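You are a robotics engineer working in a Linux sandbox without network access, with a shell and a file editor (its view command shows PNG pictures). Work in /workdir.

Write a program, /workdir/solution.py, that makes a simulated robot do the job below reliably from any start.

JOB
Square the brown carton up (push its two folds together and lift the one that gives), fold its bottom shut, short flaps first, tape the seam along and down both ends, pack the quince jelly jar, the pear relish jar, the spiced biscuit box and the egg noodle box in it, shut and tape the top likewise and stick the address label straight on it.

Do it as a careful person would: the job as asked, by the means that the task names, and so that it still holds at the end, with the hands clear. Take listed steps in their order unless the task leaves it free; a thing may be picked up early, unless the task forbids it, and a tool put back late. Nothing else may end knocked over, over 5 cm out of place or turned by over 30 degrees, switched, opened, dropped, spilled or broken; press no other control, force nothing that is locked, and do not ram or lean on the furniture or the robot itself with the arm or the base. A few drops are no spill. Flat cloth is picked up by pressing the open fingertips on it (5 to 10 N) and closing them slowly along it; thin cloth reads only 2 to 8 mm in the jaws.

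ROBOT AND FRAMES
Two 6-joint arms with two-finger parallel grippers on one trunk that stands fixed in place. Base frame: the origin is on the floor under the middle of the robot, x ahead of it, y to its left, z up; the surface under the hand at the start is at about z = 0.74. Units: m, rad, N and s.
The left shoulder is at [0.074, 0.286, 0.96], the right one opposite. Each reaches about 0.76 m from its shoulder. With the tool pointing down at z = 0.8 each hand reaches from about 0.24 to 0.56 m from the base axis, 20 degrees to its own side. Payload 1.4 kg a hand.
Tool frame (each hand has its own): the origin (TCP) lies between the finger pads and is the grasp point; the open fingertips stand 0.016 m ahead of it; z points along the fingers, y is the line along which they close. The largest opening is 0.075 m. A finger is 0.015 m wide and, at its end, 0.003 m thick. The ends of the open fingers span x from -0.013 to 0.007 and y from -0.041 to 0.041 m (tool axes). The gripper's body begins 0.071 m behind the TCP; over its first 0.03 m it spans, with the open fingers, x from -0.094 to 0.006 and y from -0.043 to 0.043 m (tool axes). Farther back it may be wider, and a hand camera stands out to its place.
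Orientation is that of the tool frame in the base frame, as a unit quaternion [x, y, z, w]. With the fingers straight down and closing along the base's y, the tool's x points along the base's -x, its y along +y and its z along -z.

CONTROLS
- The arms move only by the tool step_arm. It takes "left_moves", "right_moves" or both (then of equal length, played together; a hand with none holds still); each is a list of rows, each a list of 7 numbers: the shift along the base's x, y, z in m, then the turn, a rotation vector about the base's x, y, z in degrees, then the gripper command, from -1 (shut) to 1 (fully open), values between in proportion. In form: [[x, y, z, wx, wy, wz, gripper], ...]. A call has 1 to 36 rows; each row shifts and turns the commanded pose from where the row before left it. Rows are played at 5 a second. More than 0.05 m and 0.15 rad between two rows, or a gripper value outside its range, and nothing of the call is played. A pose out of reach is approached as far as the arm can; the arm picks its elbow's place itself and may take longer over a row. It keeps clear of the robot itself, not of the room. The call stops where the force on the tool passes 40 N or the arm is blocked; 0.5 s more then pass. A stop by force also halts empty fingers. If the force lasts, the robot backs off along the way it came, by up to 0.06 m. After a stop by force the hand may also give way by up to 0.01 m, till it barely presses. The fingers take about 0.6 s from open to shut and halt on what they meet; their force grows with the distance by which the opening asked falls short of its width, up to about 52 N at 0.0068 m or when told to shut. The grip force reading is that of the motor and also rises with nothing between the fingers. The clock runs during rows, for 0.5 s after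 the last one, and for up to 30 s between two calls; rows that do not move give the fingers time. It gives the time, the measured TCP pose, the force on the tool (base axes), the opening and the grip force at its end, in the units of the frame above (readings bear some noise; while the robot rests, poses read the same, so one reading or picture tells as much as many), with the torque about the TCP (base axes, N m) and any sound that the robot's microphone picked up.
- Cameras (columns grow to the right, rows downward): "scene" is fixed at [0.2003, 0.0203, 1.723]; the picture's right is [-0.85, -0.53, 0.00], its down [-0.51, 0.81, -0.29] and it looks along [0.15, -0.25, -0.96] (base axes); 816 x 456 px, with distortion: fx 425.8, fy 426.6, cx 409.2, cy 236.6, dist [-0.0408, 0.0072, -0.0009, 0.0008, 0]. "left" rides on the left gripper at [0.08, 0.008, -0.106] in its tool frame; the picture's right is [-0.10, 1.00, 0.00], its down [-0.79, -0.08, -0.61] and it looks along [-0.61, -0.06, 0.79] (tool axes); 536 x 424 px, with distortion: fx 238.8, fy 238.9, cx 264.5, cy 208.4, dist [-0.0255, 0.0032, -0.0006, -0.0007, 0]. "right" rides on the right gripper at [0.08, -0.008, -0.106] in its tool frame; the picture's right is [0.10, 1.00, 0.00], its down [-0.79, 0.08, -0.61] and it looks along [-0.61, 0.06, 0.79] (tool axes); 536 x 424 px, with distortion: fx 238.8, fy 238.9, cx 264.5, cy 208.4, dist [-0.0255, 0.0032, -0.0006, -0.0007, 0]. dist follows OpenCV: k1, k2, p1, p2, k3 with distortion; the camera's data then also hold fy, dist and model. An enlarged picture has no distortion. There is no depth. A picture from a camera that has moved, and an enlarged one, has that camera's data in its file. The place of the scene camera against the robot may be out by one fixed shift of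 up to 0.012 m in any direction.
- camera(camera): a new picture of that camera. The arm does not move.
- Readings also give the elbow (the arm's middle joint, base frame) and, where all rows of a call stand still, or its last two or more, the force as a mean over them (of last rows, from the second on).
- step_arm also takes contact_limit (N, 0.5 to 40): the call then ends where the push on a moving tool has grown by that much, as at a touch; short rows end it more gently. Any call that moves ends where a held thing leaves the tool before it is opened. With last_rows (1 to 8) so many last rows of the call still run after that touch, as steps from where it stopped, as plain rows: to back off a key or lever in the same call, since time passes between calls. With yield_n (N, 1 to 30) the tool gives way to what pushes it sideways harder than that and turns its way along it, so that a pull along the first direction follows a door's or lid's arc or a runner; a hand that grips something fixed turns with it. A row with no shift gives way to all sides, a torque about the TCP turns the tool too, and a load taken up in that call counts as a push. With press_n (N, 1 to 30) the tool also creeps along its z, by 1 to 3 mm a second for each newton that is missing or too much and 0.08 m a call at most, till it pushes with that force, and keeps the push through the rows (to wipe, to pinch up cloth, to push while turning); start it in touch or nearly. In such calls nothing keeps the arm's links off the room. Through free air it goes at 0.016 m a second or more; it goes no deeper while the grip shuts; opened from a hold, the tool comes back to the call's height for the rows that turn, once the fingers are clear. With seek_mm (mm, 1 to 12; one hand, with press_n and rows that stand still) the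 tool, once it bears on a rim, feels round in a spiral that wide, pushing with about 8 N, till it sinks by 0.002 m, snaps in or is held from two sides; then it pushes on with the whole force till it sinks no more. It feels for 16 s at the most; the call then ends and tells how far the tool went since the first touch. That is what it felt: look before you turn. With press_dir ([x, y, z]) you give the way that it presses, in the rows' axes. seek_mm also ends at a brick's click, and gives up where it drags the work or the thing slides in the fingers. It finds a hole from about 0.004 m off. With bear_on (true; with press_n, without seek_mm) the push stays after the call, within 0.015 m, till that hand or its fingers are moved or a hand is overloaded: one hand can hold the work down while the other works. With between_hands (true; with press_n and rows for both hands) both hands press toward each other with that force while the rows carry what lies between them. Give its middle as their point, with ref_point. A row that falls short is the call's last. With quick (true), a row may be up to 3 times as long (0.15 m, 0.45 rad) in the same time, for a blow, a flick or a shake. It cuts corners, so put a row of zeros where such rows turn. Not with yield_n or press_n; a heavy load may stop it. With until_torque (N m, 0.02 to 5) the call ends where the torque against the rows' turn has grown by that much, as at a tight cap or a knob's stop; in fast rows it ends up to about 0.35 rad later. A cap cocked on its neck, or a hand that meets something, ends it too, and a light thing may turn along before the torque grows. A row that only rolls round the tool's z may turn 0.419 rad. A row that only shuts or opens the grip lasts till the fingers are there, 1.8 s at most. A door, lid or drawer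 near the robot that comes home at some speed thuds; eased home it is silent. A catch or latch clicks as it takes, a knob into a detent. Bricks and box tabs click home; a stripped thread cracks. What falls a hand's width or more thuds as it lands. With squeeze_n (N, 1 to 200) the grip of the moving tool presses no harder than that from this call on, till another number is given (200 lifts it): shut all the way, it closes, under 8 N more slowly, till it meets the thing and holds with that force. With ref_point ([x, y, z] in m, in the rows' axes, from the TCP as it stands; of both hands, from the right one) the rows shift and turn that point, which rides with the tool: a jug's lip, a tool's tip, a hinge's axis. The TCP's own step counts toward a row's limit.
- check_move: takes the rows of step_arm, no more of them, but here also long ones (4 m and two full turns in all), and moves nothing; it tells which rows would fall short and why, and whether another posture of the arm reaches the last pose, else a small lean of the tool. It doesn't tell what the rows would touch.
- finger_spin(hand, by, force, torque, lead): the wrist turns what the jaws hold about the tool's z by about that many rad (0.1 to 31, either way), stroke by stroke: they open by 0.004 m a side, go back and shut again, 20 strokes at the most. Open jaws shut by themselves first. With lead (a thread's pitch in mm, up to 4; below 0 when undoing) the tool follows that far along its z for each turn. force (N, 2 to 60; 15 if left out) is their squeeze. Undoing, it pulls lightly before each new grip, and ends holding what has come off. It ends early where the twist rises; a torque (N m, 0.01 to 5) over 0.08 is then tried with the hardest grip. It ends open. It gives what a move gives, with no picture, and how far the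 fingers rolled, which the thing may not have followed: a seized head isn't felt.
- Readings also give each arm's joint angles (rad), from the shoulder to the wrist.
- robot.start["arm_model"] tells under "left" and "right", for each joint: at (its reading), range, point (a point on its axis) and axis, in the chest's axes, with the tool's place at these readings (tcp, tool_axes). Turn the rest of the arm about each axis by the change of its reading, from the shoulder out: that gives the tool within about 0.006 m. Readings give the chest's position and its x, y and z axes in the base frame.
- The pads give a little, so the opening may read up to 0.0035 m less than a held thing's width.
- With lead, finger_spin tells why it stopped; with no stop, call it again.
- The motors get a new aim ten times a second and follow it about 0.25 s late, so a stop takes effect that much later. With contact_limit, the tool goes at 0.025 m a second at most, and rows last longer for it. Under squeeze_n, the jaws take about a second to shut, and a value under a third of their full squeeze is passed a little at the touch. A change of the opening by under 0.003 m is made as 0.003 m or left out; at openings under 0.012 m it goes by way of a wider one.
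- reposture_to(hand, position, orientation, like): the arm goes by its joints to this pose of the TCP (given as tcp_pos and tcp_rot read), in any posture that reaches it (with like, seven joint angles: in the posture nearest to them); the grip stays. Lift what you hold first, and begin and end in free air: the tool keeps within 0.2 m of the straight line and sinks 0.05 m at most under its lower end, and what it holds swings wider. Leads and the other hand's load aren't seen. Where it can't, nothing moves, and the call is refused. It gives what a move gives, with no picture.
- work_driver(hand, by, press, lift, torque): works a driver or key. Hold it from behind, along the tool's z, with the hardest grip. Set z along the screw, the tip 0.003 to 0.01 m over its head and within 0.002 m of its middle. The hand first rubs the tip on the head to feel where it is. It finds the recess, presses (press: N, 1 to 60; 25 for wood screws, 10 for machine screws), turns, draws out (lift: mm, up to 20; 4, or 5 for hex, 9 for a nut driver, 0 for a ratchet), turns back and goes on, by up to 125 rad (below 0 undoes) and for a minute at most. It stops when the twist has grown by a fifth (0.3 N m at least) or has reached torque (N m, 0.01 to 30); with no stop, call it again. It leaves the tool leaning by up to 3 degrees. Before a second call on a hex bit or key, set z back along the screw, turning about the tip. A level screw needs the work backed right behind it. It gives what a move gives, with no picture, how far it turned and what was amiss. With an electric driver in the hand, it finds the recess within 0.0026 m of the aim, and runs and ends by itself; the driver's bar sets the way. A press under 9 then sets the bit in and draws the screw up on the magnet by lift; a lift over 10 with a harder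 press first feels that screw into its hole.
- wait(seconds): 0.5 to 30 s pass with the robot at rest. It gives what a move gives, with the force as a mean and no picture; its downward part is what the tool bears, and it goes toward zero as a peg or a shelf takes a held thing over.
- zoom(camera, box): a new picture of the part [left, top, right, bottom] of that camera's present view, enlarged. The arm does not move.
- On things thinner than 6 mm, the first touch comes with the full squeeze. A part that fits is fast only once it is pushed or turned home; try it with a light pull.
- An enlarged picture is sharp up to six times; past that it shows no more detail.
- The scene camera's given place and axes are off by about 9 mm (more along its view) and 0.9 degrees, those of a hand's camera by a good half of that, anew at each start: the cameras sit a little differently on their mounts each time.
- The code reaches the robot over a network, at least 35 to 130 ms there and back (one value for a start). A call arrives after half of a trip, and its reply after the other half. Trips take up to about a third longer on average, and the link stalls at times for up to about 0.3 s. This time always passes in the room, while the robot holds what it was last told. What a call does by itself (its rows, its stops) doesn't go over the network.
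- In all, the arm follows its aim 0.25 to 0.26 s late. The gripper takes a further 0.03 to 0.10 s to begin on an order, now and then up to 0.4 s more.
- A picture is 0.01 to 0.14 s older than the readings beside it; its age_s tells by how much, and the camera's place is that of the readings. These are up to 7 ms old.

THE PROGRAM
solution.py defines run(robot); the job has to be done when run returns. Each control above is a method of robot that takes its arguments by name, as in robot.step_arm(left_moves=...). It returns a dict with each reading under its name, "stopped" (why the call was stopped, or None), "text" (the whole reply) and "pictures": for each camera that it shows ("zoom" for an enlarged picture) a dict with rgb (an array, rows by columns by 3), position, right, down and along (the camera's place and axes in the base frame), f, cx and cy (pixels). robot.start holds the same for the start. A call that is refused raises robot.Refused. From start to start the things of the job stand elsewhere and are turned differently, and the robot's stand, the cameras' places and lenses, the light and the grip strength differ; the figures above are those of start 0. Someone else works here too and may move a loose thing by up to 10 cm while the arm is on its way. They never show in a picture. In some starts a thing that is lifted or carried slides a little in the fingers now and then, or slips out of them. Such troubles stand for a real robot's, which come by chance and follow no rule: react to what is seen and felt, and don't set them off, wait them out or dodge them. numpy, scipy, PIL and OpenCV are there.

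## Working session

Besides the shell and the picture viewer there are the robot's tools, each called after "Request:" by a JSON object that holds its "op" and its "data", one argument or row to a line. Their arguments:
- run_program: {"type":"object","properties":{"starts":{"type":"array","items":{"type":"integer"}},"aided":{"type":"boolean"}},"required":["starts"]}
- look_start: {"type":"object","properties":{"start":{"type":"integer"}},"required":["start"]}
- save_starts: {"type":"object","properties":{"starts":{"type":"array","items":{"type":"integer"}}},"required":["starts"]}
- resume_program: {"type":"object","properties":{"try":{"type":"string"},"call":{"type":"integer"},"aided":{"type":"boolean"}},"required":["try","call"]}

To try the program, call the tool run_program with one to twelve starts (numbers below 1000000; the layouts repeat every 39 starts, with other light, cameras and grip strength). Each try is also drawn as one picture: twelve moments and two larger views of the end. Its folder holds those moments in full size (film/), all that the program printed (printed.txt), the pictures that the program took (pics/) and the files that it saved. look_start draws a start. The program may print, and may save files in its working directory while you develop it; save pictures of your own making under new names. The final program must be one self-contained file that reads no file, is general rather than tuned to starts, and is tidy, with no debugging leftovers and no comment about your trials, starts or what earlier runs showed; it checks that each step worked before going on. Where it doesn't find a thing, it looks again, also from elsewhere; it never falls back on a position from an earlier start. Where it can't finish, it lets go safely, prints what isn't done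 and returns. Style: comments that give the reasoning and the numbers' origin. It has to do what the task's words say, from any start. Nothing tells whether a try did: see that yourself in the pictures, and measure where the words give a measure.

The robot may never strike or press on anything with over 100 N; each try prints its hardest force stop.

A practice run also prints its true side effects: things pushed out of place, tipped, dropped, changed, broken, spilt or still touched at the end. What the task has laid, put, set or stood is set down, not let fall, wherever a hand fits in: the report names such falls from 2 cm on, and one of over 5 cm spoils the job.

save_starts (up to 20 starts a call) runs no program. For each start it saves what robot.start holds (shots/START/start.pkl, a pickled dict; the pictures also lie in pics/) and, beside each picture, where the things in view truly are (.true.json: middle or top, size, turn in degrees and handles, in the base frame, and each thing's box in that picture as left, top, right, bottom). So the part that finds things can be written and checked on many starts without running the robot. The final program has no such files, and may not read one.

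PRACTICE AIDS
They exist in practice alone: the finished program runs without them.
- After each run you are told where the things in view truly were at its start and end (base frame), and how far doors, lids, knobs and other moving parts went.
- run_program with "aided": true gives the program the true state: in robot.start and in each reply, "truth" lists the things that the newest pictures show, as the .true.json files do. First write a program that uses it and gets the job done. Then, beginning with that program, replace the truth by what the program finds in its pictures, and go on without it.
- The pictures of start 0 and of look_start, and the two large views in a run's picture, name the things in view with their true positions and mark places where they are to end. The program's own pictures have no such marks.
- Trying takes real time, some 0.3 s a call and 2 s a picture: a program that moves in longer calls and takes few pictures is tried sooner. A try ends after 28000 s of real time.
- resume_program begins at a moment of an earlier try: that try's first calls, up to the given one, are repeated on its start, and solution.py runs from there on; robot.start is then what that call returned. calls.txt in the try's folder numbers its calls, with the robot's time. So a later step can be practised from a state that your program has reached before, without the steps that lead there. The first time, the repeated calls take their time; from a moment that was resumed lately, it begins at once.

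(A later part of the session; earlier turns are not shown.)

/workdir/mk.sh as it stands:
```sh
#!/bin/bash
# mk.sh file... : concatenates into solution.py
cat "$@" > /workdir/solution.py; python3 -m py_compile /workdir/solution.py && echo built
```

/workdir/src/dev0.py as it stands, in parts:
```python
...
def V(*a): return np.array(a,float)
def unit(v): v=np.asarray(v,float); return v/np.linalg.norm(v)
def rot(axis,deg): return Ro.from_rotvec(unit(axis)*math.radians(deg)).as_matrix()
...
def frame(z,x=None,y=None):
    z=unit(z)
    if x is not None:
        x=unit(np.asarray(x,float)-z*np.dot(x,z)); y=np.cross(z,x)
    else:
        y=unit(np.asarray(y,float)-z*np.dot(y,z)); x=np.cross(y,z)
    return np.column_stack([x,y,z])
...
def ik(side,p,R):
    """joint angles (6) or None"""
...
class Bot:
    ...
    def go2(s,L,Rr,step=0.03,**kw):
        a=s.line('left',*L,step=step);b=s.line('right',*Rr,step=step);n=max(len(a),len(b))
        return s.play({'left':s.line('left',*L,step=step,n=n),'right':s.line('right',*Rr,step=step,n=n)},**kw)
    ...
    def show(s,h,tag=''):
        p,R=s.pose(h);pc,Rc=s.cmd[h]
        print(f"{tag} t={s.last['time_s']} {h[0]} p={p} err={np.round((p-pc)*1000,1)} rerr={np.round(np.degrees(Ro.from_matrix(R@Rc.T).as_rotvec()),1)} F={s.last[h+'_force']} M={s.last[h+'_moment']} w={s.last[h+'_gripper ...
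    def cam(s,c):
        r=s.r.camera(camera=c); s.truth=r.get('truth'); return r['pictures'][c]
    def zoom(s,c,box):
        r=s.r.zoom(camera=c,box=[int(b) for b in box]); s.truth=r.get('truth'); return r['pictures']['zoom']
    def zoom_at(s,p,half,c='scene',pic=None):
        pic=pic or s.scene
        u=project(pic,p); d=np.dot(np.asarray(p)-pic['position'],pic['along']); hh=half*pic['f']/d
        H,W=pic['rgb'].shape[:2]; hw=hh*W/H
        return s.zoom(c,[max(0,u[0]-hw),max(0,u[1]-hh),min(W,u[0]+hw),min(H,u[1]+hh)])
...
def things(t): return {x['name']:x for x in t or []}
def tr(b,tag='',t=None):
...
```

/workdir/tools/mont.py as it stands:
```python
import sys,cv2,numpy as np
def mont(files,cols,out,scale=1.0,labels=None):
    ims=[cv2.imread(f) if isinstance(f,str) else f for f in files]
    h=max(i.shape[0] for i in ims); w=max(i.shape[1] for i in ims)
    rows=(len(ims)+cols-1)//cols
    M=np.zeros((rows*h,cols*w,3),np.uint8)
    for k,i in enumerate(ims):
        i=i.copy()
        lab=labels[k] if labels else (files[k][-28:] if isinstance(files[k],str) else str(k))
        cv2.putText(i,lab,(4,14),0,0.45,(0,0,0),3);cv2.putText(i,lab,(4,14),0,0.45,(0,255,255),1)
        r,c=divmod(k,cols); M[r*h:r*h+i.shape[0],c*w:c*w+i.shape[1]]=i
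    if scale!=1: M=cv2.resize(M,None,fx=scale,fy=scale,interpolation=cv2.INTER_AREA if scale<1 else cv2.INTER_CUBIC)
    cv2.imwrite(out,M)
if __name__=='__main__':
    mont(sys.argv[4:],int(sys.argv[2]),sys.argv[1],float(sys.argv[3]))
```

```bash
cd /workdir; R=$(ls -d runs/* | tail -1); head -32 $R/printed.txt | cut -c1-150; python3 tools/mont.py view/a.jpg 3 0.6 $(ls $R/pics/*.png | grep -v 000_ | tail -3)
```

```text
 t=6.5 l p=[ 0.4109 -0.0151  0.7561] err=[ 4.6 -0.6 10.6] rerr=[-0.3 -1.1 -0.1] F=[-1.1, 1.1, 4.4] M=[0.07, -0.05, 0.0] w=0.0 gf=43.7
 t=6.5 r p=[ 0.4413 -0.3724  0.7558] err=[ 3.8 -1.9 10.3] rerr=[-0.5 -0.9 -0.1] F=[-1.0, -0.3, 5.2] M=[-0.02, -0.01, 0.0] w=0.0 gf=44.3
real 7.814745664596558
 t=7.2 l p=[ 0.4108 -0.0154  0.756 ] err=[ 4.1  3.1 10.5] rerr=[-0.2 -0.9 -0. ] F=[-3.9, 4.6, 3.9] M=[-0.04, 0.0, -0.05] w=0.0 gf=44.4
 t=7.2 r p=[ 0.4414 -0.3715  0.7559] err=[ 4.5 -7.  10.4] rerr=[-0.5 -0.7 -0.4] F=[2.6, -2.7, 5.0] M=[0.01, -0.01, 0.03] w=0.0 gf=44.7
 C=[0.419, -0.125, 0.742] yaw=-85.0 tilt=0 sz=[0.19, 0.101, 0.004] babofl=0.0 batofl=0.0 bawa=178.0 frtofl=0.0 lebofl=0.0 letofl=0.0 lewa=2.0
 t=8.0 l p=[ 0.4103 -0.017   0.7562] err=[ 3.3  5.5 10.7] rerr=[ 0.2 -0.5  0.1] F=[-3.3, 2.1, 1.8] M=[0.03, 0.03, -0.04] w=0.0 gf=44.9
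 t=8.0 r p=[ 0.4417 -0.3704  0.7558] err=[  5.3 -11.9  10.3] rerr=[-1.2 -1.  -0.7] F=[3.5, -4.5, 5.9] M=[-0.01, -0.05, 0.05] w=0.0 gf=44.8
 C=[0.419, -0.125, 0.742] yaw=-85.0 tilt=0 sz=[0.19, 0.101, 0.004] babofl=0.0 bawa=178.0 frbofl=0.0 frtofl=0.0 lebofl=0.0 letofl=0.0 lewa=2.0
 t=8.7 l p=[ 0.4093 -0.0194  0.7561] err=[ 1.9  7.1 10.6] rerr=[ 0.4 -0.1 -0. ] F=[-3.6, 4.6, 3.8] M=[-0.01, 0.0, -0.03] w=0.0 gf=44.5
 t=8.7 r p=[ 0.4415 -0.3697  0.7559] err=[  5.6 -17.2  10.4] rerr=[-2.2 -1.1 -0.7] F=[2.5, -5.1, 5.0] M=[0.0, -0.06, 0.03] w=0.0 gf=44.3
 C=[0.419, -0.125, 0.742] yaw=-85.0 tilt=0 sz=[0.19, 0.101, 0.004] babofl=0.0 bawa=178.0 frbofl=0.0 frtofl=0.0 lebofl=0.0 letofl=0.0 lewa=2.0
 t=9.5 l p=[ 0.4091 -0.0249  0.756 ] err=[ 1.4  5.6 10.5] rerr=[ 0.4 -0.2  0. ] F=[-4.0, 4.1, 4.8] M=[0.04, 0.04, -0.07] w=0.0 gf=44.9
 t=9.5 r p=[ 0.4414 -0.3676  0.756 ] err=[  6.  -21.   10.5] rerr=[-3.1 -1.3 -0.6] F=[2.5, -5.6, 5.1] M=[-0.01, 0.04, -0.01] w=0.0 gf=44.5
 C=[0.419, -0.125, 0.742] yaw=-85.0 tilt=0 sz=[0.19, 0.101, 0.004] babofl=0.0 bawa=178.0 frbofl=0.0 frtofl=0.0 lebofl=0.0 letofl=0.0 lewa=2.0
 t=10.2 l p=[ 0.4092 -0.0255  0.756 ] err=[ 1.1  9.  10.5] rerr=[0.7 0.1 0.1] F=[-6.4, 7.3, 5.8] M=[-0.03, -0.02, -0.06] w=0.0 gf=44.3
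 t=10.2 r p=[ 0.4418 -0.3641  0.7559] err=[  7.  -23.5  10.4] rerr=[-3.7 -1.3 -0.8] F=[3.0, -6.6, 5.9] M=[-0.1, -0.01, -0.03] w=0.0 gf=44.7
 C=[0.419, -0.125, 0.742] yaw=-85.0 tilt=0 sz=[0.19, 0.101, 0.004] babofl=0.0 batofl=0.0 bawa=178.0 frbofl=0.0 frtofl=0.0 lebofl=0.0 letofl=0.0 lewa=2
 t=11.0 l p=[ 0.4095 -0.0273  0.7561] err=[ 1.1 11.2 10.6] rerr=[0.9 0.4 0.2] F=[-4.2, 6.8, 5.0] M=[-0.03, 0.01, -0.02] w=0.0 gf=44.1
 t=11.0 r p=[ 0.4421 -0.3575  0.7559] err=[  7.8 -22.9   8.4] rerr=[-3.9 -1.6 -0.6] F=[3.4, -5.6, 4.7] M=[-0.11, 0.0, -0.01] w=0.0 gf=44.3
 C=[0.419, -0.125, 0.742] yaw=-85.0 tilt=0 sz=[0.19, 0.101, 0.004] babofl=0.0 batofl=0.0 bawa=178.0 frbofl=0.0 frtofl=0.0 lebofl=0.0 letofl=0.0 lewa=2
 t=11.7 l p=[ 0.4095 -0.0277  0.7561] err=[ 0.7 14.7 10.6] rerr=[1.6 0.8 0.3] F=[-3.3, 7.3, 5.4] M=[-0.07, 0.0, 0.03] w=0.0 gf=44.9
 t=11.7 r p=[ 0.442  -0.3562  0.7562] err=[  8.2 -27.6   6.7] rerr=[-4.2 -1.8 -0.8] F=[3.3, -7.1, 3.4] M=[0.07, 0.01, 0.03] w=0.0 gf=44.4
 C=[0.419, -0.125, 0.742] yaw=-85.0 tilt=0 sz=[0.19, 0.101, 0.004] babofl=0.0 batofl=0.0 bawa=178.0 frbofl=0.0 frtofl=0.0 lebofl=0.0 letofl=0.0 lewa=2
 t=12.5 l p=[ 0.4096 -0.028   0.7561] err=[ 0.5 18.4 10.6] rerr=[2.2 0.9 0.6] F=[-2.5, 7.1, 5.2] M=[-0.03, -0.01, 0.01] w=0.0 gf=44.4
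 t=12.5 r p=[ 0.4414 -0.3554  0.756 ] err=[  8.1 -32.8   4.5] rerr=[-5.1 -1.7 -0.7] F=[2.8, -8.0, 3.3] M=[0.13, 0.0, 0.0] w=0.0 gf=44.5
 C=[0.419, -0.125, 0.742] yaw=-85.0 tilt=0 sz=[0.19, 0.101, 0.004] babofl=0.0 batofl=0.0 bawa=178.0 frbofl=0.0 frtofl=0.0 lebofl=0.0 letofl=0.0 lewa=2
 t=13.2 l p=[ 0.4096 -0.0284  0.7562] err=[ 0.1 22.  10.7] rerr=[3.  1.  0.7] F=[-4.1, 8.6, 4.0] M=[-0.08, -0.02, 0.02] w=0.0 gf=44.3
 t=13.2 r p=[ 0.4416 -0.3549  0.7561] err=[  8.8 -38.2   2.6] rerr=[-6.2 -1.9 -0.7] F=[2.0, -8.3, 2.9] M=[0.09, -0.04, 0.0] w=0.0 gf=44.1
 C=[0.419, -0.125, 0.742] yaw=-85.0 tilt=0 sz=[0.19, 0.101, 0.004] babofl=0.0 batofl=0.0 bawa=178.0 frbofl=0.0 frtofl=0.0 lebofl=0.0 letofl=0.0 lewa=2
 t=14.0 l p=[ 0.4095 -0.0286  0.7562] err=[-0.3 25.8 10.7] rerr=[3.8 1.3 0.8] F=[-3.5, 9.5, 6.2] M=[-0.05, -0.06, 0.03] w=0.0 gf=44.2
 t=14.0 r p=[ 0.4414 -0.3538  0.7563] err=[  9.2 -43.1   0.8] rerr=[-7.3 -2.1 -0.6] F=[4.2, -10.8, 2.3] M=[0.09, 0.02, -0.03] w=0.0 gf=44.8
```

View /workdir/view/a.jpg

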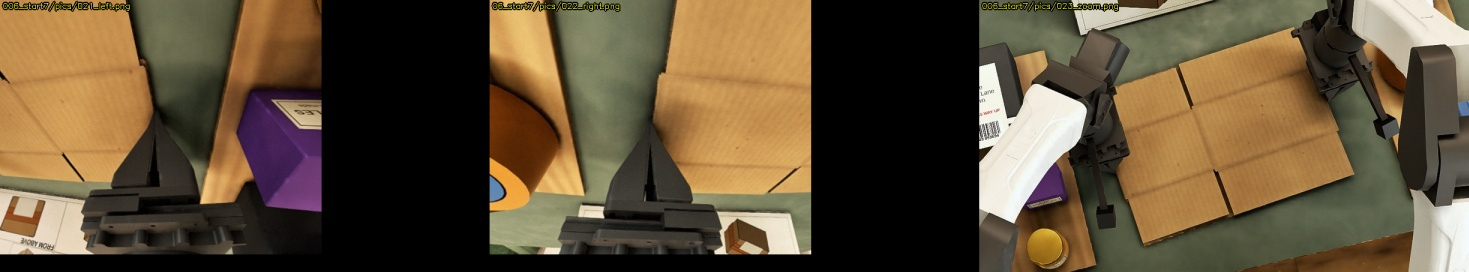

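```bash
cd /workdir; cat >> src/dev0.py <<'E'
KP=V(80,80,80,40,10,10)
def chain(side,q):
    s=1 if side=='right' else -1
    R=Ro.from_rotvec([0,0,s*q[0]]).as_matrix(); o=V(0.06,-0.3*s,0.96)
    P=[o];A=[s*Z]
    o=o+R@V(0.02,0,0)
    for k,l in((1,V(0,0,0.264)),(2,V(-0.06,0,0.245)),(3,V(0,0,0.074))):
        P.append(o);A.append(R@Y); R=R@Ro.from_rotvec([0,q[k],0]).as_matrix(); o=o+R@l
    P.append(o);A.append(s*R@X); R=R@Ro.from_rotvec([s*(q[4]-math.pi/2),0,0]).as_matrix()
    P.append(o);A.append(s*R@Z); R=R@Ro.from_rotvec([0,0,s*q[5]]).as_matrix()
    return np.array(P),np.array(A),o+R@V(0.044,0,0.1664),R
def fk(side,q): return chain(side,q)[2:]
def torques(side,q,loads):
    P,A,p,R=chain(side,q); tau=np.zeros(6)
    for at,F in loads: tau+=np.einsum('ij,ij->i',A,np.cross(at-P,F))
    return tau
def aim(side,p,R,loads=()):
    """command that makes the tool rest at (p,R) while it exerts forces F at points"""
    q=ik(side,p,R)
    return fk(side,q+torques(side,q,loads)/KP)
LOG=[]
_play=Bot.play
def play(s,paths,**kw):
    ok=_play(s,paths,**kw)
    for h in paths:
        LOG.append(dict(h=h,ok=ok,p=s.cmd[h][0].tolist(),R=s.cmd[h][1].tolist(),q=s.last[h+'_joint angles'],F=s.last[h+'_force'],M=s.last[h+'_moment'],mp=s.last[h+'_tcp_pos'],mr=s.last[h+'_tcp_rot'],truth=s.last.get('truth')))
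    return ok
Bot.play=play
def dump(): json.dump(LOG,open('log.json','w'))
E
python3 - <<'E'
import sys; sys.path.insert(0,'/workdir/src')
from dev0 import *
for h in('left','right'):
    q=V(0.3,0.4,1.5,1.0,1.2,0.5); p,R=fk(h,q); print(ik(h,p,R))
E
cat > exp/e2.py <<'E'
def run(robot):
    T0=time.time()
    b=Bot(robot); b.scene=robot.start['pictures']['scene']
    c=V(0.419,-0.125,0.74); yaw=-85
    e=rot(Z,yaw)@X; t=np.cross(Z,e)
    Lf=c-0.097*e; Rf=c+0.232*e
    RL=frame(-Z+math.tan(math.radians(10))*e,x=-t)
    RR=frame(-Z-math.tan(math.radians(15))*e,x=-t)
    tip=V(-0.003,0,0.016)
    b.go2((Lf-0.012*e+0.15*Z-RL@tip,RL,-1),(Rf+0.012*e+0.15*Z-RR@tip,RR,-1))
    b.go2((Lf-0.012*e+0.025*Z-RL@tip,RL,-1),(Rf+0.012*e+0.025*Z-RR@tip,RR,-1))
    b.go2((Lf-0.012*e-0.010*Z-RL@tip,RL,-1),(Rf+0.012*e-0.010*Z-RR@tip,RR,-1),step=0.005)
    def both(pl,fl,pr,fr,n=1):
        b.go2((*aim('left',pl-RL@tip,RL,[(pl,fl)]),-1),(*aim('right',pr-RR@tip,RR,[(pr,fr)]),-1),step=0.01)
    both(Lf,10*e-6*Z,Rf,-10*e-4*Z)
    b.show('left');b.show('right');tr(b)
    both(Lf,12*e-6*Z,Rf,-12*e)
    b.show('left');b.show('right');tr(b)
    for a in (3,6,9,12,15,20,25,30):
        r=rot(t,-a)@e*0.135
        if r[2]<0: r=rot(t,a)@e*0.135
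        pr=c+0.097*e+r
        both(Lf,12*e-6*Z,pr,-12*unit(pr-Lf))
        print(a,pr);b.show('right');tr(b)
    b.cam('left');b.cam('right'); b.zoom_at(c+0.06*e,0.2)
    dump()
E
./mk.sh src/dev0.py exp/e2.py
```

```text
[0.3 0.4 1.5 1.  1.2 0.5]
[0.3 0.4 1.5 1.  1.2 0.5]
built
```

Request:
{"op": "run_program", "data": {
  "starts": [7],
  "aided": true
}}

```text
start 7: the program ran to its end; ended at 16 s after 16 calls; force stops 0; side effects: parcel right is still touched; parcel left is still touched; picture: runs/007_start7/film.png
truly, at the start (base frame, m): brown carton middle [0.419, -0.125, 0.742], turned -85.0 degrees; quince jelly jar middle [0.312, 0.181, 0.782], turned -88.0 degrees; brown carton inside top [0.375, -0.129, 0.811], turned -85.0 degrees; pear relish jar middle [0.315, 0.085, 0.782], turned -88.0 degrees; spiced biscuit box middle [0.396, 0.188, 0.776], turned -88.0 degrees; egg noodle box middle [0.4, 0.078, 0.781], turned -88.0 degrees; address label middle [0.518, 0.14, 0.823], turned -88.0 degrees; brown carton left bottom flap middle [0.336, -0.105, 0.748], turned to 0.0 degrees (shut 90.0, open 0.0); brown carton front bottom flap middle [0.335, -0.133, 0.742], turned to 0.0 degrees (shut 90.0, open 0.0); brown carton left wall middle [0.417, -0.098, 0.748], turned to 2.0 degrees (shut 90.0, open 0.0); parts board middle [0.443, 0.137, 0.744], turned -88.0 degrees; brown carton back bottom flap middle [0.348, -0.268, 0.75], turned to 0.0 degrees (shut 90.0, open 0.0); label feeder middle [0.544, 0.141, 0.785], turned -88.0 degrees; brown carton back wall middle [0.432, -0.259, 0.75], turned to 178.0 degrees (shut 90.0, open 0.0); brown carton left top flap middle [0.498, -0.09, 0.748], turned to 0.0 degrees (shut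 90.0, open 0.0); brown carton front top flap middle [0.504, -0.117, 0.742], turned to 0.0 degrees (shut 90.0, open 0.0)
truly, at the end (base frame, m): brown carton middle [0.411, -0.12, 0.758], turned -79.0 degrees; quince jelly jar middle [0.312, 0.181, 0.782], turned -88.0 degrees; brown carton inside top [0.364, -0.117, 0.826], turned -79.0 degrees; pear relish jar middle [0.315, 0.085, 0.782], turned -88.0 degrees; egg noodle box middle [0.4, 0.078, 0.781], turned -88.0 degrees; address label middle [0.518, 0.14, 0.823], turned -88.0 degrees; brown carton left wall middle [0.405, -0.092, 0.759], turned to 2.0 degrees (shut 90.0, open 0.0); brown carton right wall middle [0.44, -0.277, 0.787], turned to 2.0 degrees (shut 90.0, open 0.0); brown carton back wall middle [0.435, -0.249, 0.789], turned to 178.0 degrees (shut 90.0, open 0.0); brown carton left bottom flap middle [0.325, -0.107, 0.759], turned to 0.0 degrees (shut 90.0, open 0.0); brown carton right bottom flap middle [0.361, -0.292, 0.787], turned to -0.0 degrees (shut 90.0, open 0.0); brown carton left top flap middle [0.485, -0.077, 0.76], turned to 0.0 degrees (shut 90.0, open 0.0); brown carton front bottom flap middle [0.327, -0.135, 0.757], turned to 0.0 degrees (shut 90.0, open 0.0); brown carton back bottom flap middle [0.351, -0.265, 0.788], turned to 0.0 degrees (shut 90.0, open 0.0); brown carton front top flap middle [0.494, -0.104, 0.758], turned to 0.0 degrees (shut 90.0, open 0.0); brown carton back top flap middle [0.519, -0.233, 0.789], turned to 0.0 degrees (shut 90.0, open 0.0)
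truly, parts that move: brown carton left bottom flap turns from 90 (shut) to 0 (open) degrees: 0 at the start, 0 to 0 on the way, 0 at the end; brown carton front bottom flap turns from 90 (shut) to 0 (open) degrees: 0 at the start, 0 to 0 on the way, 0 at the end; brown carton left wall turns from 90 (shut) to 0 (open) degrees: 2 at the start, 2 to 2 on the way, 2 at the end; brown carton back bottom flap turns from 90 (shut) to 0 (open) degrees: 0 at the start, 0 to 0 on the way, 0 at the end; brown carton back wall turns from 90 (shut) to 0 (open) degrees: 178 at the start, 178 to 178 on the way, 178 at the end; brown carton left top flap turns from 90 (shut) to 0 (open) degrees: 0 at the start, 0 to 0 on the way, 0 at the end; brown carton front top flap turns from 90 (shut) to 0 (open) degrees: 0 at the start, 0 to 0 on the way, 0 at the end; brown carton back top flap turns from 90 (shut) to 0 (open) degrees: 0 at the start, 0 to 0 on the way, 0 at the end
2.4 -47.5  -9.7] rerr=[-9.9 -3.3  0.6] F=[2.2, -9.5, 0.2] M=[-0.27, 0.08, 0.09] w=0.0 gf=44.5
 C=[0.409, -0.121, 0.742] yaw=-80.0 tilt=0 sz=[0.19, 0.101, 0.004] babofl=0.0 batofl=0.0 bawa=178.0 frbofl=0.0 frtofl=0.0 lebofl=0.0 letofl=0.0 lewa=2.0
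6 [ 0.4392 -0.3554  0.7541]
 t=10.7 r p=[ 0.4443 -0.3501  0.7594] err=[ 12.4 -47.6 -14.4] rerr=[-9.8 -3.6  0.6] F=[4.8, -10.2, -1.9] M=[-0.2, 0.07, 0.06] w=0.0 gf=44.5
 C=[0.409, -0.121, 0.742] yaw=-80.0 tilt=0 sz=[0.19, 0.101, 0.004] babofl=0.0 batofl=0.0 bawa=178.0 frbofl=0.0 frtofl=0.0 lebofl=0.0 letofl=0.0 lewa=2.0
9 [ 0.4391 -0.3545  0.7611]
 t=11.4 r p=[ 0.4447 -0.35    0.7654] err=[ 13.  -48.2 -15. ] rerr=[-9.9 -3.7  0.6] F=[1.8, -9.1, -2.2] M=[-0.22, -0.02, 0.06] w=0.0 gf=44.1
 C=[0.409, -0.121, 0.744] yaw=-80.0 tilt=1 sz=[0.19, 0.101, 0.004] babofl=0.0 batofl=0.0 bawa=178.0 frbofl=0.0 frtofl=0.0 lebofl=0.0 letofl=0.0 lewa=2.0
12 [ 0.439  -0.3532  0.7681]
 t=12.2 r p=[ 0.4444 -0.3497  0.7724] err=[ 12.9 -49.  -14.5] rerr=[-9.8 -3.9  0.6] F=[2.4, -10.7, -1.9] M=[-0.23, 0.03, 0.05] w=0.0 gf=43.9
 C=[0.409, -0.121, 0.746] yaw=-80.0 tilt=2 sz=[0.19, 0.101, 0.004] babofl=0.0 batofl=0.0 bawa=178.0 frbofl=0.0 frtofl=0.0 lebofl=0.0 letofl=0.0 lewa=2.0
15 [ 0.4388 -0.3515  0.7749]
 t=12.9 r p=[ 0.4461 -0.3489  0.779 ] err=[ 14.9 -49.5 -14.4] rerr=[-9.9 -4.2  0.6] F=[1.3, -9.4, -1.8] M=[-0.11, -0.05, 0.11] w=0.0 gf=44.1
 C=[0.409, -0.121, 0.748] yaw=-80.0 tilt=4 sz=[0.19, 0.101, 0.004] babofl=0.0 batofl=0.0 bawa=178.0 frbofl=0.0 frtofl=0.0 lebofl=0.0 letofl=0.0 lewa=2.0
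20 [ 0.4385 -0.348   0.7862]
 t=13.8 r p=[ 0.4471 -0.3474  0.7906] err=[ 16.4 -51.  -13.4] rerr=[-9.7 -4.7  0.4] F=[1.8, -9.8, -1.7] M=[-0.08, -0.05, 0.08] w=0.0 gf=44.3
 C=[0.41, -0.12, 0.751] yaw=-80.0 tilt=6 sz=[0.19, 0.101, 0.004] babofl=0.0 batofl=0.0 bawa=178.0 frbofl=0.0 frtofl=0.0 lebofl=0.0 letofl=0.0 lewa=2.0
25 [ 0.4381 -0.3435  0.7971]
 t=14.8 r p=[ 0.448  -0.3458  0.8017] err=[ 18.  -53.2 -12.6] rerr=[-9.8 -5.3  0.4] F=[2.6, -11.6, -1.0] M=[-0.04, -0.02, 0.09] w=0.0 gf=44.3
 C=[0.41, -0.12, 0.755] yaw=-80.0 tilt=8 sz=[0.19, 0.101, 0.004] babofl=0.0 batofl=0.0 bawa=178.0 frbofl=0.0 frtofl=0.0 lebofl=0.0 letofl=0.0 lewa=2.0
30 [ 0.4376 -0.3381  0.8075]
 t=15.7 r p=[ 0.4498 -0.3434  0.8126] err=[ 20.5 -55.4 -11.5] rerr=[-9.8 -6.1  0.2] F=[3.0, -12.6, -0.4] M=[0.03, -0.04, 0.1] w=0.0 gf=44.5
 C=[0.41, -0.12, 0.758] yaw=-79.0 tilt=10 sz=[0.19, 0.101, 0.004] babofl=0.0 batofl=0.0 bawa=178.0 frbofl=0.0 frtofl=0.0 lebofl=0.0 letofl=0.0 lewa=2.0
```

```bash
cd /workdir; R=$(ls -d runs/* | tail -1); ls $R; head -16 $R/printed.txt | cut -c1-150; python3 tools/mont.py view/a.jpg 3 0.6 $(ls $R/pics/*.png | grep -v 000_ | tail -3)
```

```text
calls.txt
film
film.png
log.json
pics
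printed.txt
solution.py
 t=8.2 l p=[ 0.3977 -0.0326  0.757 ] err=[ 5.6 26.8 -0.4] rerr=[ 4.7 -0.2  1.1] F=[-2.5, 8.1, 3.9] M=[0.05, -0.13, -0.01] w=0.0 gf=44.2
 t=8.2 r p=[ 0.4408 -0.3591  0.7564] err=[ 13.2 -45.7   5.8] rerr=[-8.2 -3.4 -0.4] F=[5.3, -11.6, 5.5] M=[-0.06, -0.01, 0.07] w=0.0 gf=44.6
 C=[0.416, -0.128, 0.742] yaw=-83.0 tilt=0 sz=[0.19, 0.101, 0.004] babofl=0.0 batofl=0.0 bawa=178.0 frbofl=0.0 frtofl=0.0 lebofl=0.0 letofl=0.0 lewa=2
 t=9.2 l p=[ 0.3898 -0.0285  0.7573] err=[-0.3 39.7 -5.1] rerr=[7.8 1.4 1. ] F=[-3.8, 10.6, 2.0] M=[0.11, -0.05, 0.07] w=0.0 gf=44.4
 t=9.2 r p=[ 0.4439 -0.3525  0.757 ] err=[ 11.8 -49.6  -3.6] rerr=[-10.   -3.3   0.5] F=[3.8, -10.1, 2.8] M=[-0.26, 0.09, 0.12] w=0.0 gf=44.2
 C=[0.411, -0.123, 0.742] yaw=-81.0 tilt=0 sz=[0.19, 0.101, 0.004] babofl=0.0 batofl=0.0 bawa=178.0 frbofl=0.0 frtofl=0.0 lebofl=0.0 letofl=0.0 lewa=2
3 [ 0.4392 -0.3559  0.7471]
 t=9.9 r p=[ 0.4444 -0.3503  0.7575] err=[ 12.4 -47.5  -9.7] rerr=[-9.9 -3.3  0.6] F=[2.2, -9.5, 0.2] M=[-0.27, 0.08, 0.09] w=0.0 gf=44.5
 C=[0.409, -0.121, 0.742] yaw=-80.0 tilt=0 sz=[0.19, 0.101, 0.004] babofl=0.0 batofl=0.0 bawa=178.0 frbofl=0.0 frtofl=0.0 lebofl=0.0 letofl=0.0 lewa=2
6 [ 0.4392 -0.3554  0.7541]
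 t=10.7 r p=[ 0.4443 -0.3501  0.7594] err=[ 12.4 -47.6 -14.4] rerr=[-9.8 -3.6  0.6] F=[4.8, -10.2, -1.9] M=[-0.2, 0.07, 0.06] w=0.0 gf=44.5
 C=[0.409, -0.121, 0.742] yaw=-80.0 tilt=0 sz=[0.19, 0.101, 0.004] babofl=0.0 batofl=0.0 bawa=178.0 frbofl=0.0 frtofl=0.0 lebofl=0.0 letofl=0.0 lewa=2
9 [ 0.4391 -0.3545  0.7611]
 t=11.4 r p=[ 0.4447 -0.35    0.7654] err=[ 13.  -48.2 -15. ] rerr=[-9.9 -3.7  0.6] F=[1.8, -9.1, -2.2] M=[-0.22, -0.02, 0.06] w=0.0 gf=44.1
 C=[0.409, -0.121, 0.744] yaw=-80.0 tilt=1 sz=[0.19, 0.101, 0.004] babofl=0.0 batofl=0.0 bawa=178.0 frbofl=0.0 frtofl=0.0 lebofl=0.0 letofl=0.0 lewa=2
12 [ 0.439  -0.3532  0.7681]
```

View /workdir/view/a.jpg

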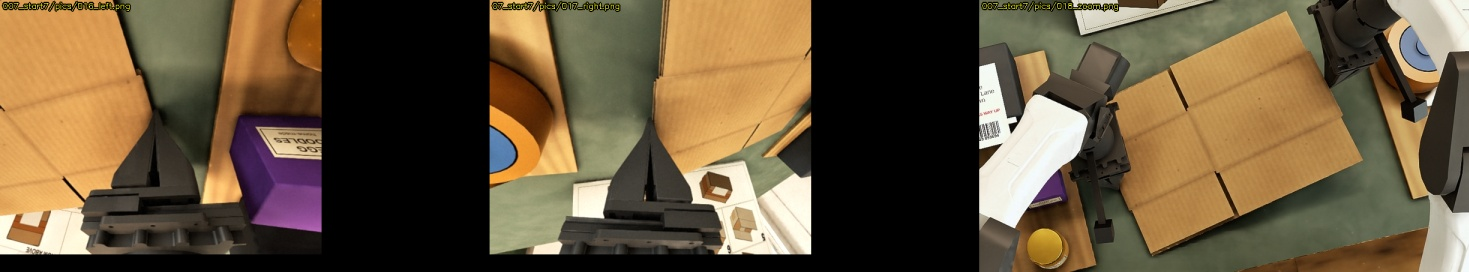

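```bash
cd /workdir; cat > tools/fitk.py <<'E'
import sys; sys.path.insert(0,'/workdir/src')
from dev0 import *
L=[]
for f in sys.argv[1:]: L+=json.load(open(f))
D=[];T=[]
for l in L:
    if not l['ok']: continue
    h=l['h'];qc=ik(h,np.array(l['p']),np.array(l['R']));q=np.delete(np.array(l['q']),2)
    if qc is None: continue
    P,A,p,R=chain(h,q)
    tau=-(np.einsum('ij,ij->i',A,np.cross(p-P,l['F']))+A@np.array(l['M']))
    D.append(qc-q);T.append(tau)
D=np.array(D);T=np.array(T)
for j in range(6):
    k=np.polyfit(D[:,j],T[:,j],1); print(j+1,k,np.std(T[:,j]-np.polyval(k,D[:,j])),np.ptp(D[:,j]),len(D))
E
python3 tools/fitk.py runs/007_start7/log.json
```

```text
1 [78.8455 -0.1123] 0.2962664996588796 0.06652105060404592 26
2 [45.6283  0.2687] 0.924243975566581 0.03628619495179708 26
3 [106.9282   0.1583] 0.8069757324861004 0.03677871160597235 26
4 [11.518  -0.0284] 0.7178864783367993 0.2218969874269835 26
5 [12.0251  0.1932] 0.10875909337201536 0.1564860834552173 26
6 [10.4821  0.0261] 0.08561591846384158 0.06446855836957932 26
```

```bash
cd /workdir; cat >> tools/fitk.py <<'E'
if len(D)<60:
  for d,t in zip(D,T): print(np.round(d*V(80,80,80,10,10,10),2),np.round(t,2))
E
python3 tools/fitk.py runs/007_start7/log.json
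```

```text
1 [78.8455 -0.1123] 0.2962664996588796 0.06652105060404592 26
2 [45.6283  0.2687] 0.924243975566581 0.03628619495179708 26
3 [106.9282   0.1583] 0.8069757324861004 0.03677871160597235 26
4 [11.518  -0.0284] 0.7178864783367993 0.2218969874269835 26
5 [12.0251  0.1932] 0.10875909337201536 0.1564860834552173 26
6 [10.4821  0.0261] 0.08561591846384158 0.06446855836957932 26
[ 0.06  1.11 -0.89  0.03 -0.1  -0.  ] [-0.46 -1.42 -2.24 -1.71 -0.05  0.27]
[-0.12  1.04 -0.75  0.07 -0.08 -0.04] [-0.46 -1.13 -1.94 -1.26 -0.   -0.14]
[ 0.06  1.04  0.37 -0.05 -0.11 -0.01] [-0.44  0.48 -0.35 -0.62  0.19  0.03]
[ 0.04  1.09  0.23  0.   -0.08 -0.02] [-0.27  0.07 -0.85 -0.89  0.1  -0.14]
[-0.02  1.58  0.47 -0.15 -0.1  -0.01] [ 0.01  1.89  0.3  -0.68  0.18  0.06]
[-0.12  2.06  0.24 -0.12 -0.08 -0.02] [ 0.19  1.47  0.14 -0.68 -0.04 -0.01]
[ 2.28  1.14 -0.91 -0.55 -0.64  0.18] [ 1.89  0.43 -1.39 -1.59 -0.63  0.36]
[ 4.16  2.22  1.88  0.26 -1.3   0.33] [ 4.03  3.63  3.77  1.55 -1.52  0.51]
[ 2.68  0.53 -0.98 -1.06 -0.88  0.26] [ 2.31 -1.07 -2.8  -2.29 -0.93  0.39]
[ 3.87  1.07  1.66  0.42 -1.65  0.42] [ 3.56  2.2   2.59  1.21 -1.65  0.49]
[ 2.52  0.69 -1.06 -1.2  -0.88  0.26] [ 3.16  1.13  0.37 -0.26 -0.89  0.18]
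[ 3.5   0.02  1.42  0.59 -1.62  0.42] [ 3.45  0.9   1.55  0.95 -1.71  0.47]
[ 2.52  0.53 -1.06 -1.22 -0.88  0.26] [ 2.64  0.88 -0.7  -1.2  -0.82  0.27]
[ 3.59 -0.64  0.86  0.76 -1.61  0.43] [ 3.62  0.66  2.19  1.7  -1.72  0.51]
[ 2.52  0.53 -1.06 -1.22 -0.88  0.26] [ 2.68  1.01 -0.68 -1.25 -0.81  0.23]
[ 3.59 -0.66  0.62  0.81 -1.6   0.43] [ 3.35 -0.02  1.06  1.06 -1.67  0.48]
[ 2.52  0.53 -1.06 -1.22 -0.88  0.26] [ 2.11  0.56 -0.82 -1.14 -0.67  0.29]
[ 3.81 -0.43  0.56  0.84 -1.6   0.46] [ 3.95  0.19  1.37  1.21 -1.91  0.53]
[ 2.52  0.53 -1.06 -1.22 -0.88  0.26] [ 2.5   0.88 -0.46 -0.93 -0.83  0.22]
[ 3.85 -0.68  1.05  0.82 -1.59  0.47] [ 3.46  0.    0.92  0.93 -1.61  0.54]
[ 2.52  0.53 -1.06 -1.22 -0.88  0.26] [ 2.55  0.5  -0.73 -1.01 -0.81  0.22]
[ 4.13 -0.37  0.86  0.88 -1.58  0.51] [ 3.63  0.08  1.09  1.05 -1.63  0.53]
[ 2.52  0.53 -1.06 -1.22 -0.88  0.26] [ 2.79  1.09 -0.55 -1.12 -0.85  0.28]
[ 4.66 -0.02  0.77  0.91 -1.56  0.56] [ 4.29  0.44  1.53  1.24 -1.83  0.6 ]
[ 2.52  0.53 -1.06 -1.22 -0.88  0.26] [ 2.28 -0.12 -1.37 -1.31 -0.78  0.27]
[ 5.2   0.31  0.79  1.   -1.55  0.61] [ 4.68  0.69  1.79  1.34 -1.89  0.65]
```

```bash
cd /workdir; sed -i 's/KP=V(80,80,80,40,10,10)/KP=V(80,80,80,10,10,10)/' src/dev0.py; cat > exp/e2.py <<'E'
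def ang(b):
    for n,x in things(b.last['truth']).items():
        if n.endswith('left wall') or n.endswith('right wall'): return x['now']
        if n.endswith('back wall'): return 180-x['now']
def run(robot):
    T0=time.time()
    b=Bot(robot); b.scene=robot.start['pictures']['scene']
    c=V(0.419,-0.125,0.74); yaw=-85
    e=rot(Z,yaw)@X; t=np.cross(Z,e)
    Lf=c-0.097*e; Rf=c+0.232*e
    RL=frame(-Z+math.tan(math.radians(10))*e,x=-t)
    RR=frame(-Z-math.tan(math.radians(15))*e,x=-t)
    tip=V(-0.003,0,0.016)
    b.go2((Lf-0.012*e+0.15*Z-RL@tip,RL,-1),(Rf+0.012*e+0.15*Z-RR@tip,RR,-1))
    b.go2((Lf-0.012*e+0.025*Z-RL@tip,RL,-1),(Rf+0.012*e+0.025*Z-RR@tip,RR,-1))
    b.go2((Lf-0.012*e-0.010*Z-RL@tip,RL,-1),(Rf+0.012*e-0.010*Z-RR@tip,RR,-1),step=0.005)
    def both(pl,fl,pr,fr,n=1):
        b.go2((*aim('left',pl-RL@tip,RL,[(pl,fl)]),-1),(*aim('right',pr-RR@tip,RR,[(pr,fr)]),-1),step=0.01)
    both(Lf,10*e-6*Z,Rf,-10*e-4*Z)
    b.show('left');b.show('right');tr(b)
    b.zoom('left',[215,130,325,217]);b.zoom('right',[215,130,325,217])
    for F in (12,14,16,18,20,22,24,26,28,30,33):
        pr=Rf+0.012*Z
        both(Lf,F*e-7*Z,pr,-F*unit(pr-Lf))
        print(F);b.show('left');b.show('right');tr(b)
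        if ang(b)>5: break
    b.cam('left');b.cam('right'); b.zoom_at(c+0.06*e,0.2)
    dump()
E
./mk.sh src/dev0.py exp/e2.py
```

```text
built
```

Request:
{"op": "run_program", "data": {
  "starts": [7],
  "aided": true
}}

```text
start 7: the program ran to its end; ended at 20 s after 20 calls; force stops 0; side effects: parcel right is still touched; parcel left is still touched; picture: runs/008_start7/film.png
truly, at the start (base frame, m): brown carton middle [0.419, -0.125, 0.742], turned -85.0 degrees; quince jelly jar middle [0.312, 0.181, 0.782], turned -88.0 degrees; brown carton inside top [0.375, -0.129, 0.811], turned -85.0 degrees; pear relish jar middle [0.315, 0.085, 0.782], turned -88.0 degrees; spiced biscuit box middle [0.396, 0.188, 0.776], turned -88.0 degrees; egg noodle box middle [0.4, 0.078, 0.781], turned -88.0 degrees; address label middle [0.518, 0.14, 0.823], turned -88.0 degrees; brown carton left bottom flap middle [0.336, -0.105, 0.748], turned to 0.0 degrees (shut 90.0, open 0.0); brown carton front bottom flap middle [0.335, -0.133, 0.742], turned to 0.0 degrees (shut 90.0, open 0.0); brown carton left wall middle [0.417, -0.098, 0.748], turned to 2.0 degrees (shut 90.0, open 0.0); parts board middle [0.443, 0.137, 0.744], turned -88.0 degrees; brown carton back bottom flap middle [0.348, -0.268, 0.75], turned to 0.0 degrees (shut 90.0, open 0.0); label feeder middle [0.544, 0.141, 0.785], turned -88.0 degrees; brown carton back wall middle [0.432, -0.259, 0.75], turned to 178.0 degrees (shut 90.0, open 0.0); brown carton left top flap middle [0.498, -0.09, 0.748], turned to 0.0 degrees (shut 90.0, open 0.0); brown carton front top flap middle [0.504, -0.117, 0.742], turned to 0.0 degrees (shut 90.0, open 0.0)
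truly, at the end (base frame, m): brown carton middle [0.422, -0.129, 0.742], turned -86.0 degrees; quince jelly jar middle [0.312, 0.181, 0.782], turned -88.0 degrees; brown carton inside top [0.377, -0.132, 0.811], turned -86.0 degrees; pear relish jar middle [0.315, 0.085, 0.782], turned -88.0 degrees; egg noodle box middle [0.4, 0.078, 0.781], turned -88.0 degrees; address label middle [0.518, 0.14, 0.823], turned -88.0 degrees; brown carton left wall middle [0.42, -0.101, 0.748], turned to 2.0 degrees (shut 90.0, open 0.0); brown carton right wall middle [0.433, -0.291, 0.745], turned to 2.0 degrees (shut 90.0, open 0.0); brown carton back wall middle [0.431, -0.264, 0.751], turned to 178.0 degrees (shut 90.0, open 0.0); brown carton left bottom flap middle [0.339, -0.107, 0.748], turned to 0.0 degrees (shut 90.0, open 0.0); brown carton right bottom flap middle [0.352, -0.297, 0.744], turned to -0.0 degrees (shut 90.0, open 0.0); brown carton left top flap middle [0.501, -0.096, 0.749], turned to 0.0 degrees (shut 90.0, open 0.0); brown carton front bottom flap middle [0.337, -0.135, 0.742], turned to -0.0 degrees (shut 90.0, open 0.0); brown carton back top flap middle [0.516, -0.258, 0.751], turned to 0.0 degrees (shut 90.0, open 0.0); brown carton back bottom flap middle [0.346, -0.269, 0.75], turned to 0.0 degrees (shut 90.0, open 0.0); brown carton front top flap middle [0.507, -0.123, 0.742], turned to 0.1 degrees (shut 90.0, open 0.0)
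truly, parts that move: brown carton left bottom flap turns from 90 (shut) to 0 (open) degrees: 0 at the start, 0 to 0 on the way, 0 at the end; brown carton front bottom flap turns from 90 (shut) to 0 (open) degrees: 0 at the start, 0 to 0 on the way, -0 at the end; brown carton left wall turns from 90 (shut) to 0 (open) degrees: 2 at the start, 2 to 2 on the way, 2 at the end; brown carton back bottom flap turns from 90 (shut) to 0 (open) degrees: 0 at the start, 0 to 0 on the way, 0 at the end; brown carton back wall turns from 90 (shut) to 0 (open) degrees: 178 at the start, 178 to 178 on the way, 178 at the end; brown carton left top flap turns from 90 (shut) to 0 (open) degrees: 0 at the start, 0 to 0 on the way, 0 at the end; brown carton front top flap turns from 90 (shut) to 0 (open) degrees: 0 at the start, 0 to 0.2 on the way, 0.1 at the end; brown carton back top flap turns from 90 (shut) to 0 (open) degrees: 0 at the start, 0 to 0 on the way, 0 at the end
-0.13, 0.744] yaw=-85.0 tilt=1 sz=[0.19, 0.101, 0.004] babofl=0.0 batofl=0.0 bawa=178.0 frbofl=0.0 frtofl=0.2 lebofl=0.0 letofl=0.0 lewa=2.0 riwa=2.0
24
 t=15.2 l p=[ 0.4094 -0.0392  0.7581] err=[-10.6 119.9 -53.2] rerr=[25.7  8.3  6.1] F=[-7.5, 27.0, 5.9] M=[0.14, -0.01, 0.12] w=0.0 gf=44.1
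 t=15.2 r p=[ 0.4364 -0.3559  0.7649] err=[  38.5 -109.3  -31.9] rerr=[-22.5 -12.2   2.5] F=[-1.5, -24.0, -0.2] M=[-0.24, -0.16, -0.01] w=0.0 gf=44.5
 C=[0.42, -0.13, 0.744] yaw=-85.0 tilt=1 sz=[0.19, 0.101, 0.004] babofl=0.0 batofl=0.0 bawa=178.0 frbofl=0.0 frtofl=0.2 lebofl=0.0 letofl=0.0 lewa=2.0 riwa=2.0
26
 t=16.1 l p=[ 0.4094 -0.0399  0.7584] err=[ -9.8 130.  -62.4] rerr=[28.1  8.9  7. ] F=[-0.1, 23.2, 6.5] M=[0.31, 0.04, 0.1] w=0.0 gf=43.4
 t=16.1 r p=[ 0.4364 -0.3554  0.765 ] err=[  41.5 -117.2  -35.8] rerr=[-24.3 -13.4   2.9] F=[2.5, -26.2, -0.2] M=[-0.16, -0.14, -0.12] w=0.0 gf=44.0
 C=[0.42, -0.13, 0.744] yaw=-85.0 tilt=1 sz=[0.19, 0.101, 0.004] babofl=0.0 batofl=0.0 bawa=178.0 frbofl=0.0 frtofl=0.2 lebofl=0.0 letofl=0.0 lewa=2.0 riwa=2.0
28
 t=17.1 l p=[ 0.4093 -0.0404  0.7586] err=[ -8.6 139.8 -72.1] rerr=[30.7  9.5  8. ] F=[-8.1, 30.0, 5.5] M=[0.31, -0.09, 0.22] w=0.0 gf=44.0
 t=17.1 r p=[ 0.4359 -0.3544  0.7649] err=[  43.9 -124.3  -40.1] rerr=[-26.  -14.5   3.6] F=[-0.5, -27.2, 0.5] M=[-0.21, -0.15, -0.04] w=0.0 gf=43.9
 C=[0.42, -0.13, 0.744] yaw=-85.0 tilt=1 sz=[0.19, 0.101, 0.004] babofl=0.0 batofl=0.0 bawa=178.0 frbofl=0.0 frtofl=0.2 lebofl=0.0 letofl=0.0 lewa=2.0 riwa=2.0
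30
 t=18.0 l p=[ 0.4091 -0.0411  0.7588] err=[ -7.2 149.1 -82.1] rerr=[33.3 10.2  9.1] F=[-4.9, 29.8, 6.6] M=[0.45, 0.02, 0.15] w=0.0 gf=44.2
 t=18.0 r p=[ 0.4354 -0.3539  0.7646] err=[  46.2 -131.7  -44.8] rerr=[-27.7 -15.7   4.2] F=[-1.0, -28.0, 0.5] M=[-0.4, -0.24, -0.11] w=0.0 gf=43.8
 C=[0.42, -0.13, 0.744] yaw=-85.0 tilt=1 sz=[0.19, 0.101, 0.004] babofl=0.0 batofl=0.0 bawa=178.0 frbofl=0.0 frtofl=0.2 lebofl=0.0 letofl=0.0 lewa=2.0 riwa=2.0
  STOP stopped in row 3 (right hand): the arm was blocked (hand on something outside); the commanded pose is now the measured one
33
 t=19.5 l p=[ 0.4028 -0.0322  0.7596] err=[0. 0. 0.] rerr=[0. 0. 0.] F=[-1.0, 3.8, 0.4] M=[0.36, 0.12, -0.15] w=0.0 gf=44.8
 t=19.5 r p=[ 0.4393 -0.3626  0.7617] err=[0. 0. 0.] rerr=[0. 0. 0.] F=[0.0, -2.1, 0.0] M=[-0.31, -0.08, 0.07] w=0.0 gf=44.3
 C=[0.419, -0.129, 0.742] yaw=-85.0 tilt=0 sz=[0.19, 0.101, 0.004] babofl=0.0 batofl=0.0 bawa=178.0 frbofl=-0.0 frtofl=0.1 lebofl=0.0 letofl=0.0 lewa=2.0 riwa=2.0
```

```bash
cd /workdir; R=$(ls -d runs/* | tail -1); head -8 $R/printed.txt | cut -c1-150; python3 tools/mont.py view/a.jpg 3 0.6 $(ls $R/pics/*.png | grep -v 000_ | tail -5)
```

```text
 t=8.2 l p=[ 0.41   -0.0348  0.7568] err=[-4.8 43.2 -3.1] rerr=[7.8 3.  1.5] F=[-5.8, 13.6, 5.6] M=[-0.03, -0.01, 0.08] w=0.0 gf=44.2
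 t=8.2 r p=[ 0.4392 -0.3612  0.7562] err=[ 20.5 -49.4   2.3] rerr=[-8.6 -5.4 -0.1] F=[1.9, -11.3, 5.9] M=[-0.01, -0.08, 0.05] w=0.0 gf=44.5
 C=[0.42, -0.13, 0.742] yaw=-85.0 tilt=0 sz=[0.19, 0.101, 0.004] babofl=0.0 batofl=0.0 bawa=178.0 frbofl=0.0 frtofl=0.0 lebofl=0.0 letofl=0.0 lewa=2.0
12
 t=9.4 l p=[ 0.4099 -0.0353  0.7573] err=[-5.9 53.3 -5.1] rerr=[10.   3.7  2.1] F=[0.9, 9.8, 5.9] M=[0.07, 0.07, 0.1] w=0.0 gf=44.8
 t=9.4 r p=[ 0.4381 -0.3604  0.7597] err=[ 20.8 -59.9 -17.6] rerr=[-11.3  -6.    0.5] F=[4.7, -13.5, -2.3] M=[0.02, -0.16, -0.06] w=0.0 gf=44.6
 C=[0.42, -0.13, 0.742] yaw=-85.0 tilt=0 sz=[0.19, 0.101, 0.004] babofl=0.0 batofl=0.0 bawa=178.0 frbofl=0.0 frtofl=0.2 lebofl=0.0 letofl=0.0 lewa=2.0
14
```

View /workdir/view/a.jpg

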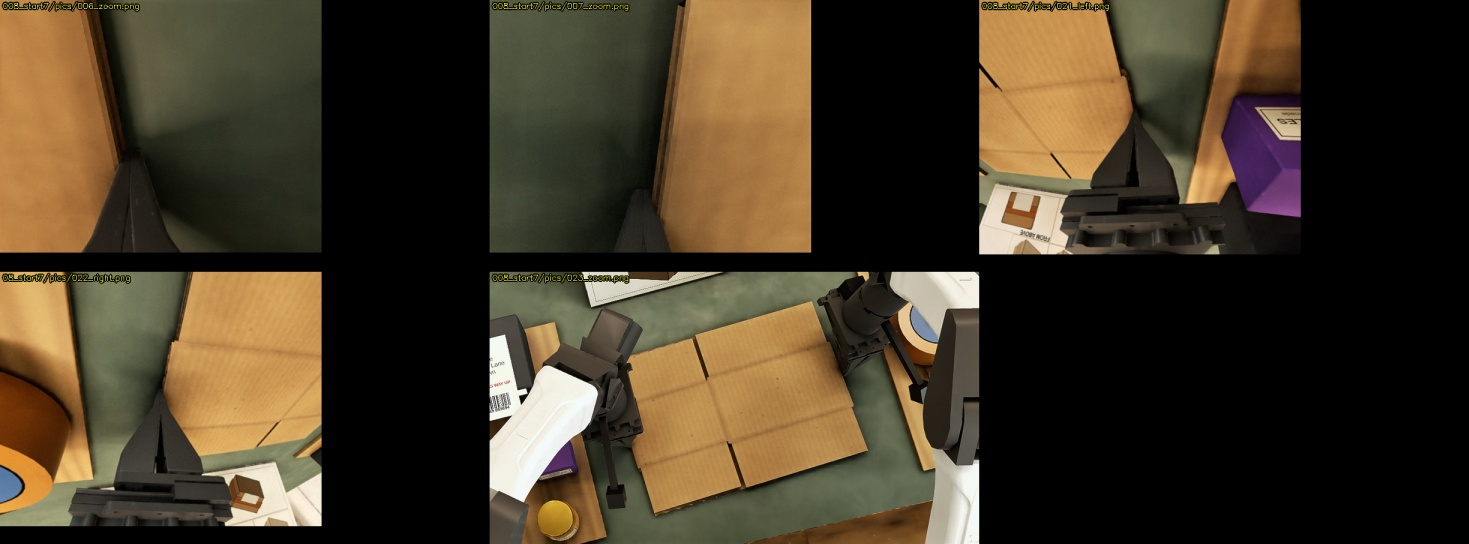

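```bash
cd /workdir; R=runs/008_start7; python3 tools/mont.py view/a.jpg 2 1.3 $R/pics/006_zoom.png $R/pics/007_zoom.png; python3 - <<'E'
import json
L=json.load(open('/workdir/runs/007_start7/log.json'))
for t in L[3]['truth']:
    if 'carton' in t['name']: print(t)
E
```

```text
{'name': 'brown carton', 'centre': [0.419, -0.125, 0.742], 'size': [0.19, 0.101, 0.004], 'yaw': -85.0, 'tilt': 0, 'foot_top_z': [0.74, 0.743]}
{'name': 'brown carton inside', 'top': [0.375, -0.129, 0.811], 'size': [0.178, 0.123], 'yaw': -85.0}
{'name': 'brown carton left wall', 'centre': [0.417, -0.098, 0.748], 'moves': 'turns', 'axis': [-1.0, -0.1, 0.0], 'pivot': [0.423, -0.165, 0.749], 'now': 2.0, 'shut_open': [90.0, 0.0]}
{'name': 'brown carton back wall', 'centre': [0.432, -0.259, 0.75], 'moves': 'turns', 'axis': [-1.0, -0.1, 0.0], 'pivot': [0.441, -0.354, 0.748], 'now': 178.0, 'shut_open': [90.0, 0.0]}
{'name': 'brown carton left top flap', 'centre': [0.498, -0.09, 0.748], 'handles': [[0.523, -0.087, 0.748]], 'moves': 'turns', 'axis': [-0.1, 0.99, -0.03], 'pivot': [0.463, -0.093, 0.748], 'now': 0.0, 'shut_open': [90.0, 0.0]}
{'name': 'brown carton left bottom flap', 'centre': [0.336, -0.105, 0.748], 'handles': [[0.312, -0.129, 0.749]], 'moves': 'turns', 'axis': [0.1, -0.99, 0.03], 'pivot': [0.37, -0.102, 0.748], 'now': 0.0, 'shut_open': [90.0, 0.0]}
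{'name': 'brown carton back bottom flap', 'centre': [0.348, -0.268, 0.75], 'handles': [[0.325, -0.301, 0.75]], 'moves': 'turns', 'axis': [0.1, -1.0, 0.0], 'pivot': [0.382, -0.264, 0.75], 'now': 0.0, 'shut_open': [90.0, 0.0]}
{'name': 'brown carton back top flap', 'centre': [0.517, -0.251, 0.75], 'handles': [[0.543, -0.249, 0.75]], 'moves': 'turns', 'axis': [-0.1, 1.0, 0.0], 'pivot': [0.483, -0.255, 0.75], 'now': 0.0, 'shut_open': [90.0, 0.0]}
{'name': 'brown carton front top flap', 'centre': [0.504, -0.117, 0.742], 'handles': [[0.53, -0.114, 0.742]], 'moves': 'turns', 'axis': [0.1, -1.0, 0.0], 'pivot': [0.47, -0.12, 0.742], 'now': 0.0, 'shut_open': [90.0, 0.0]}
```

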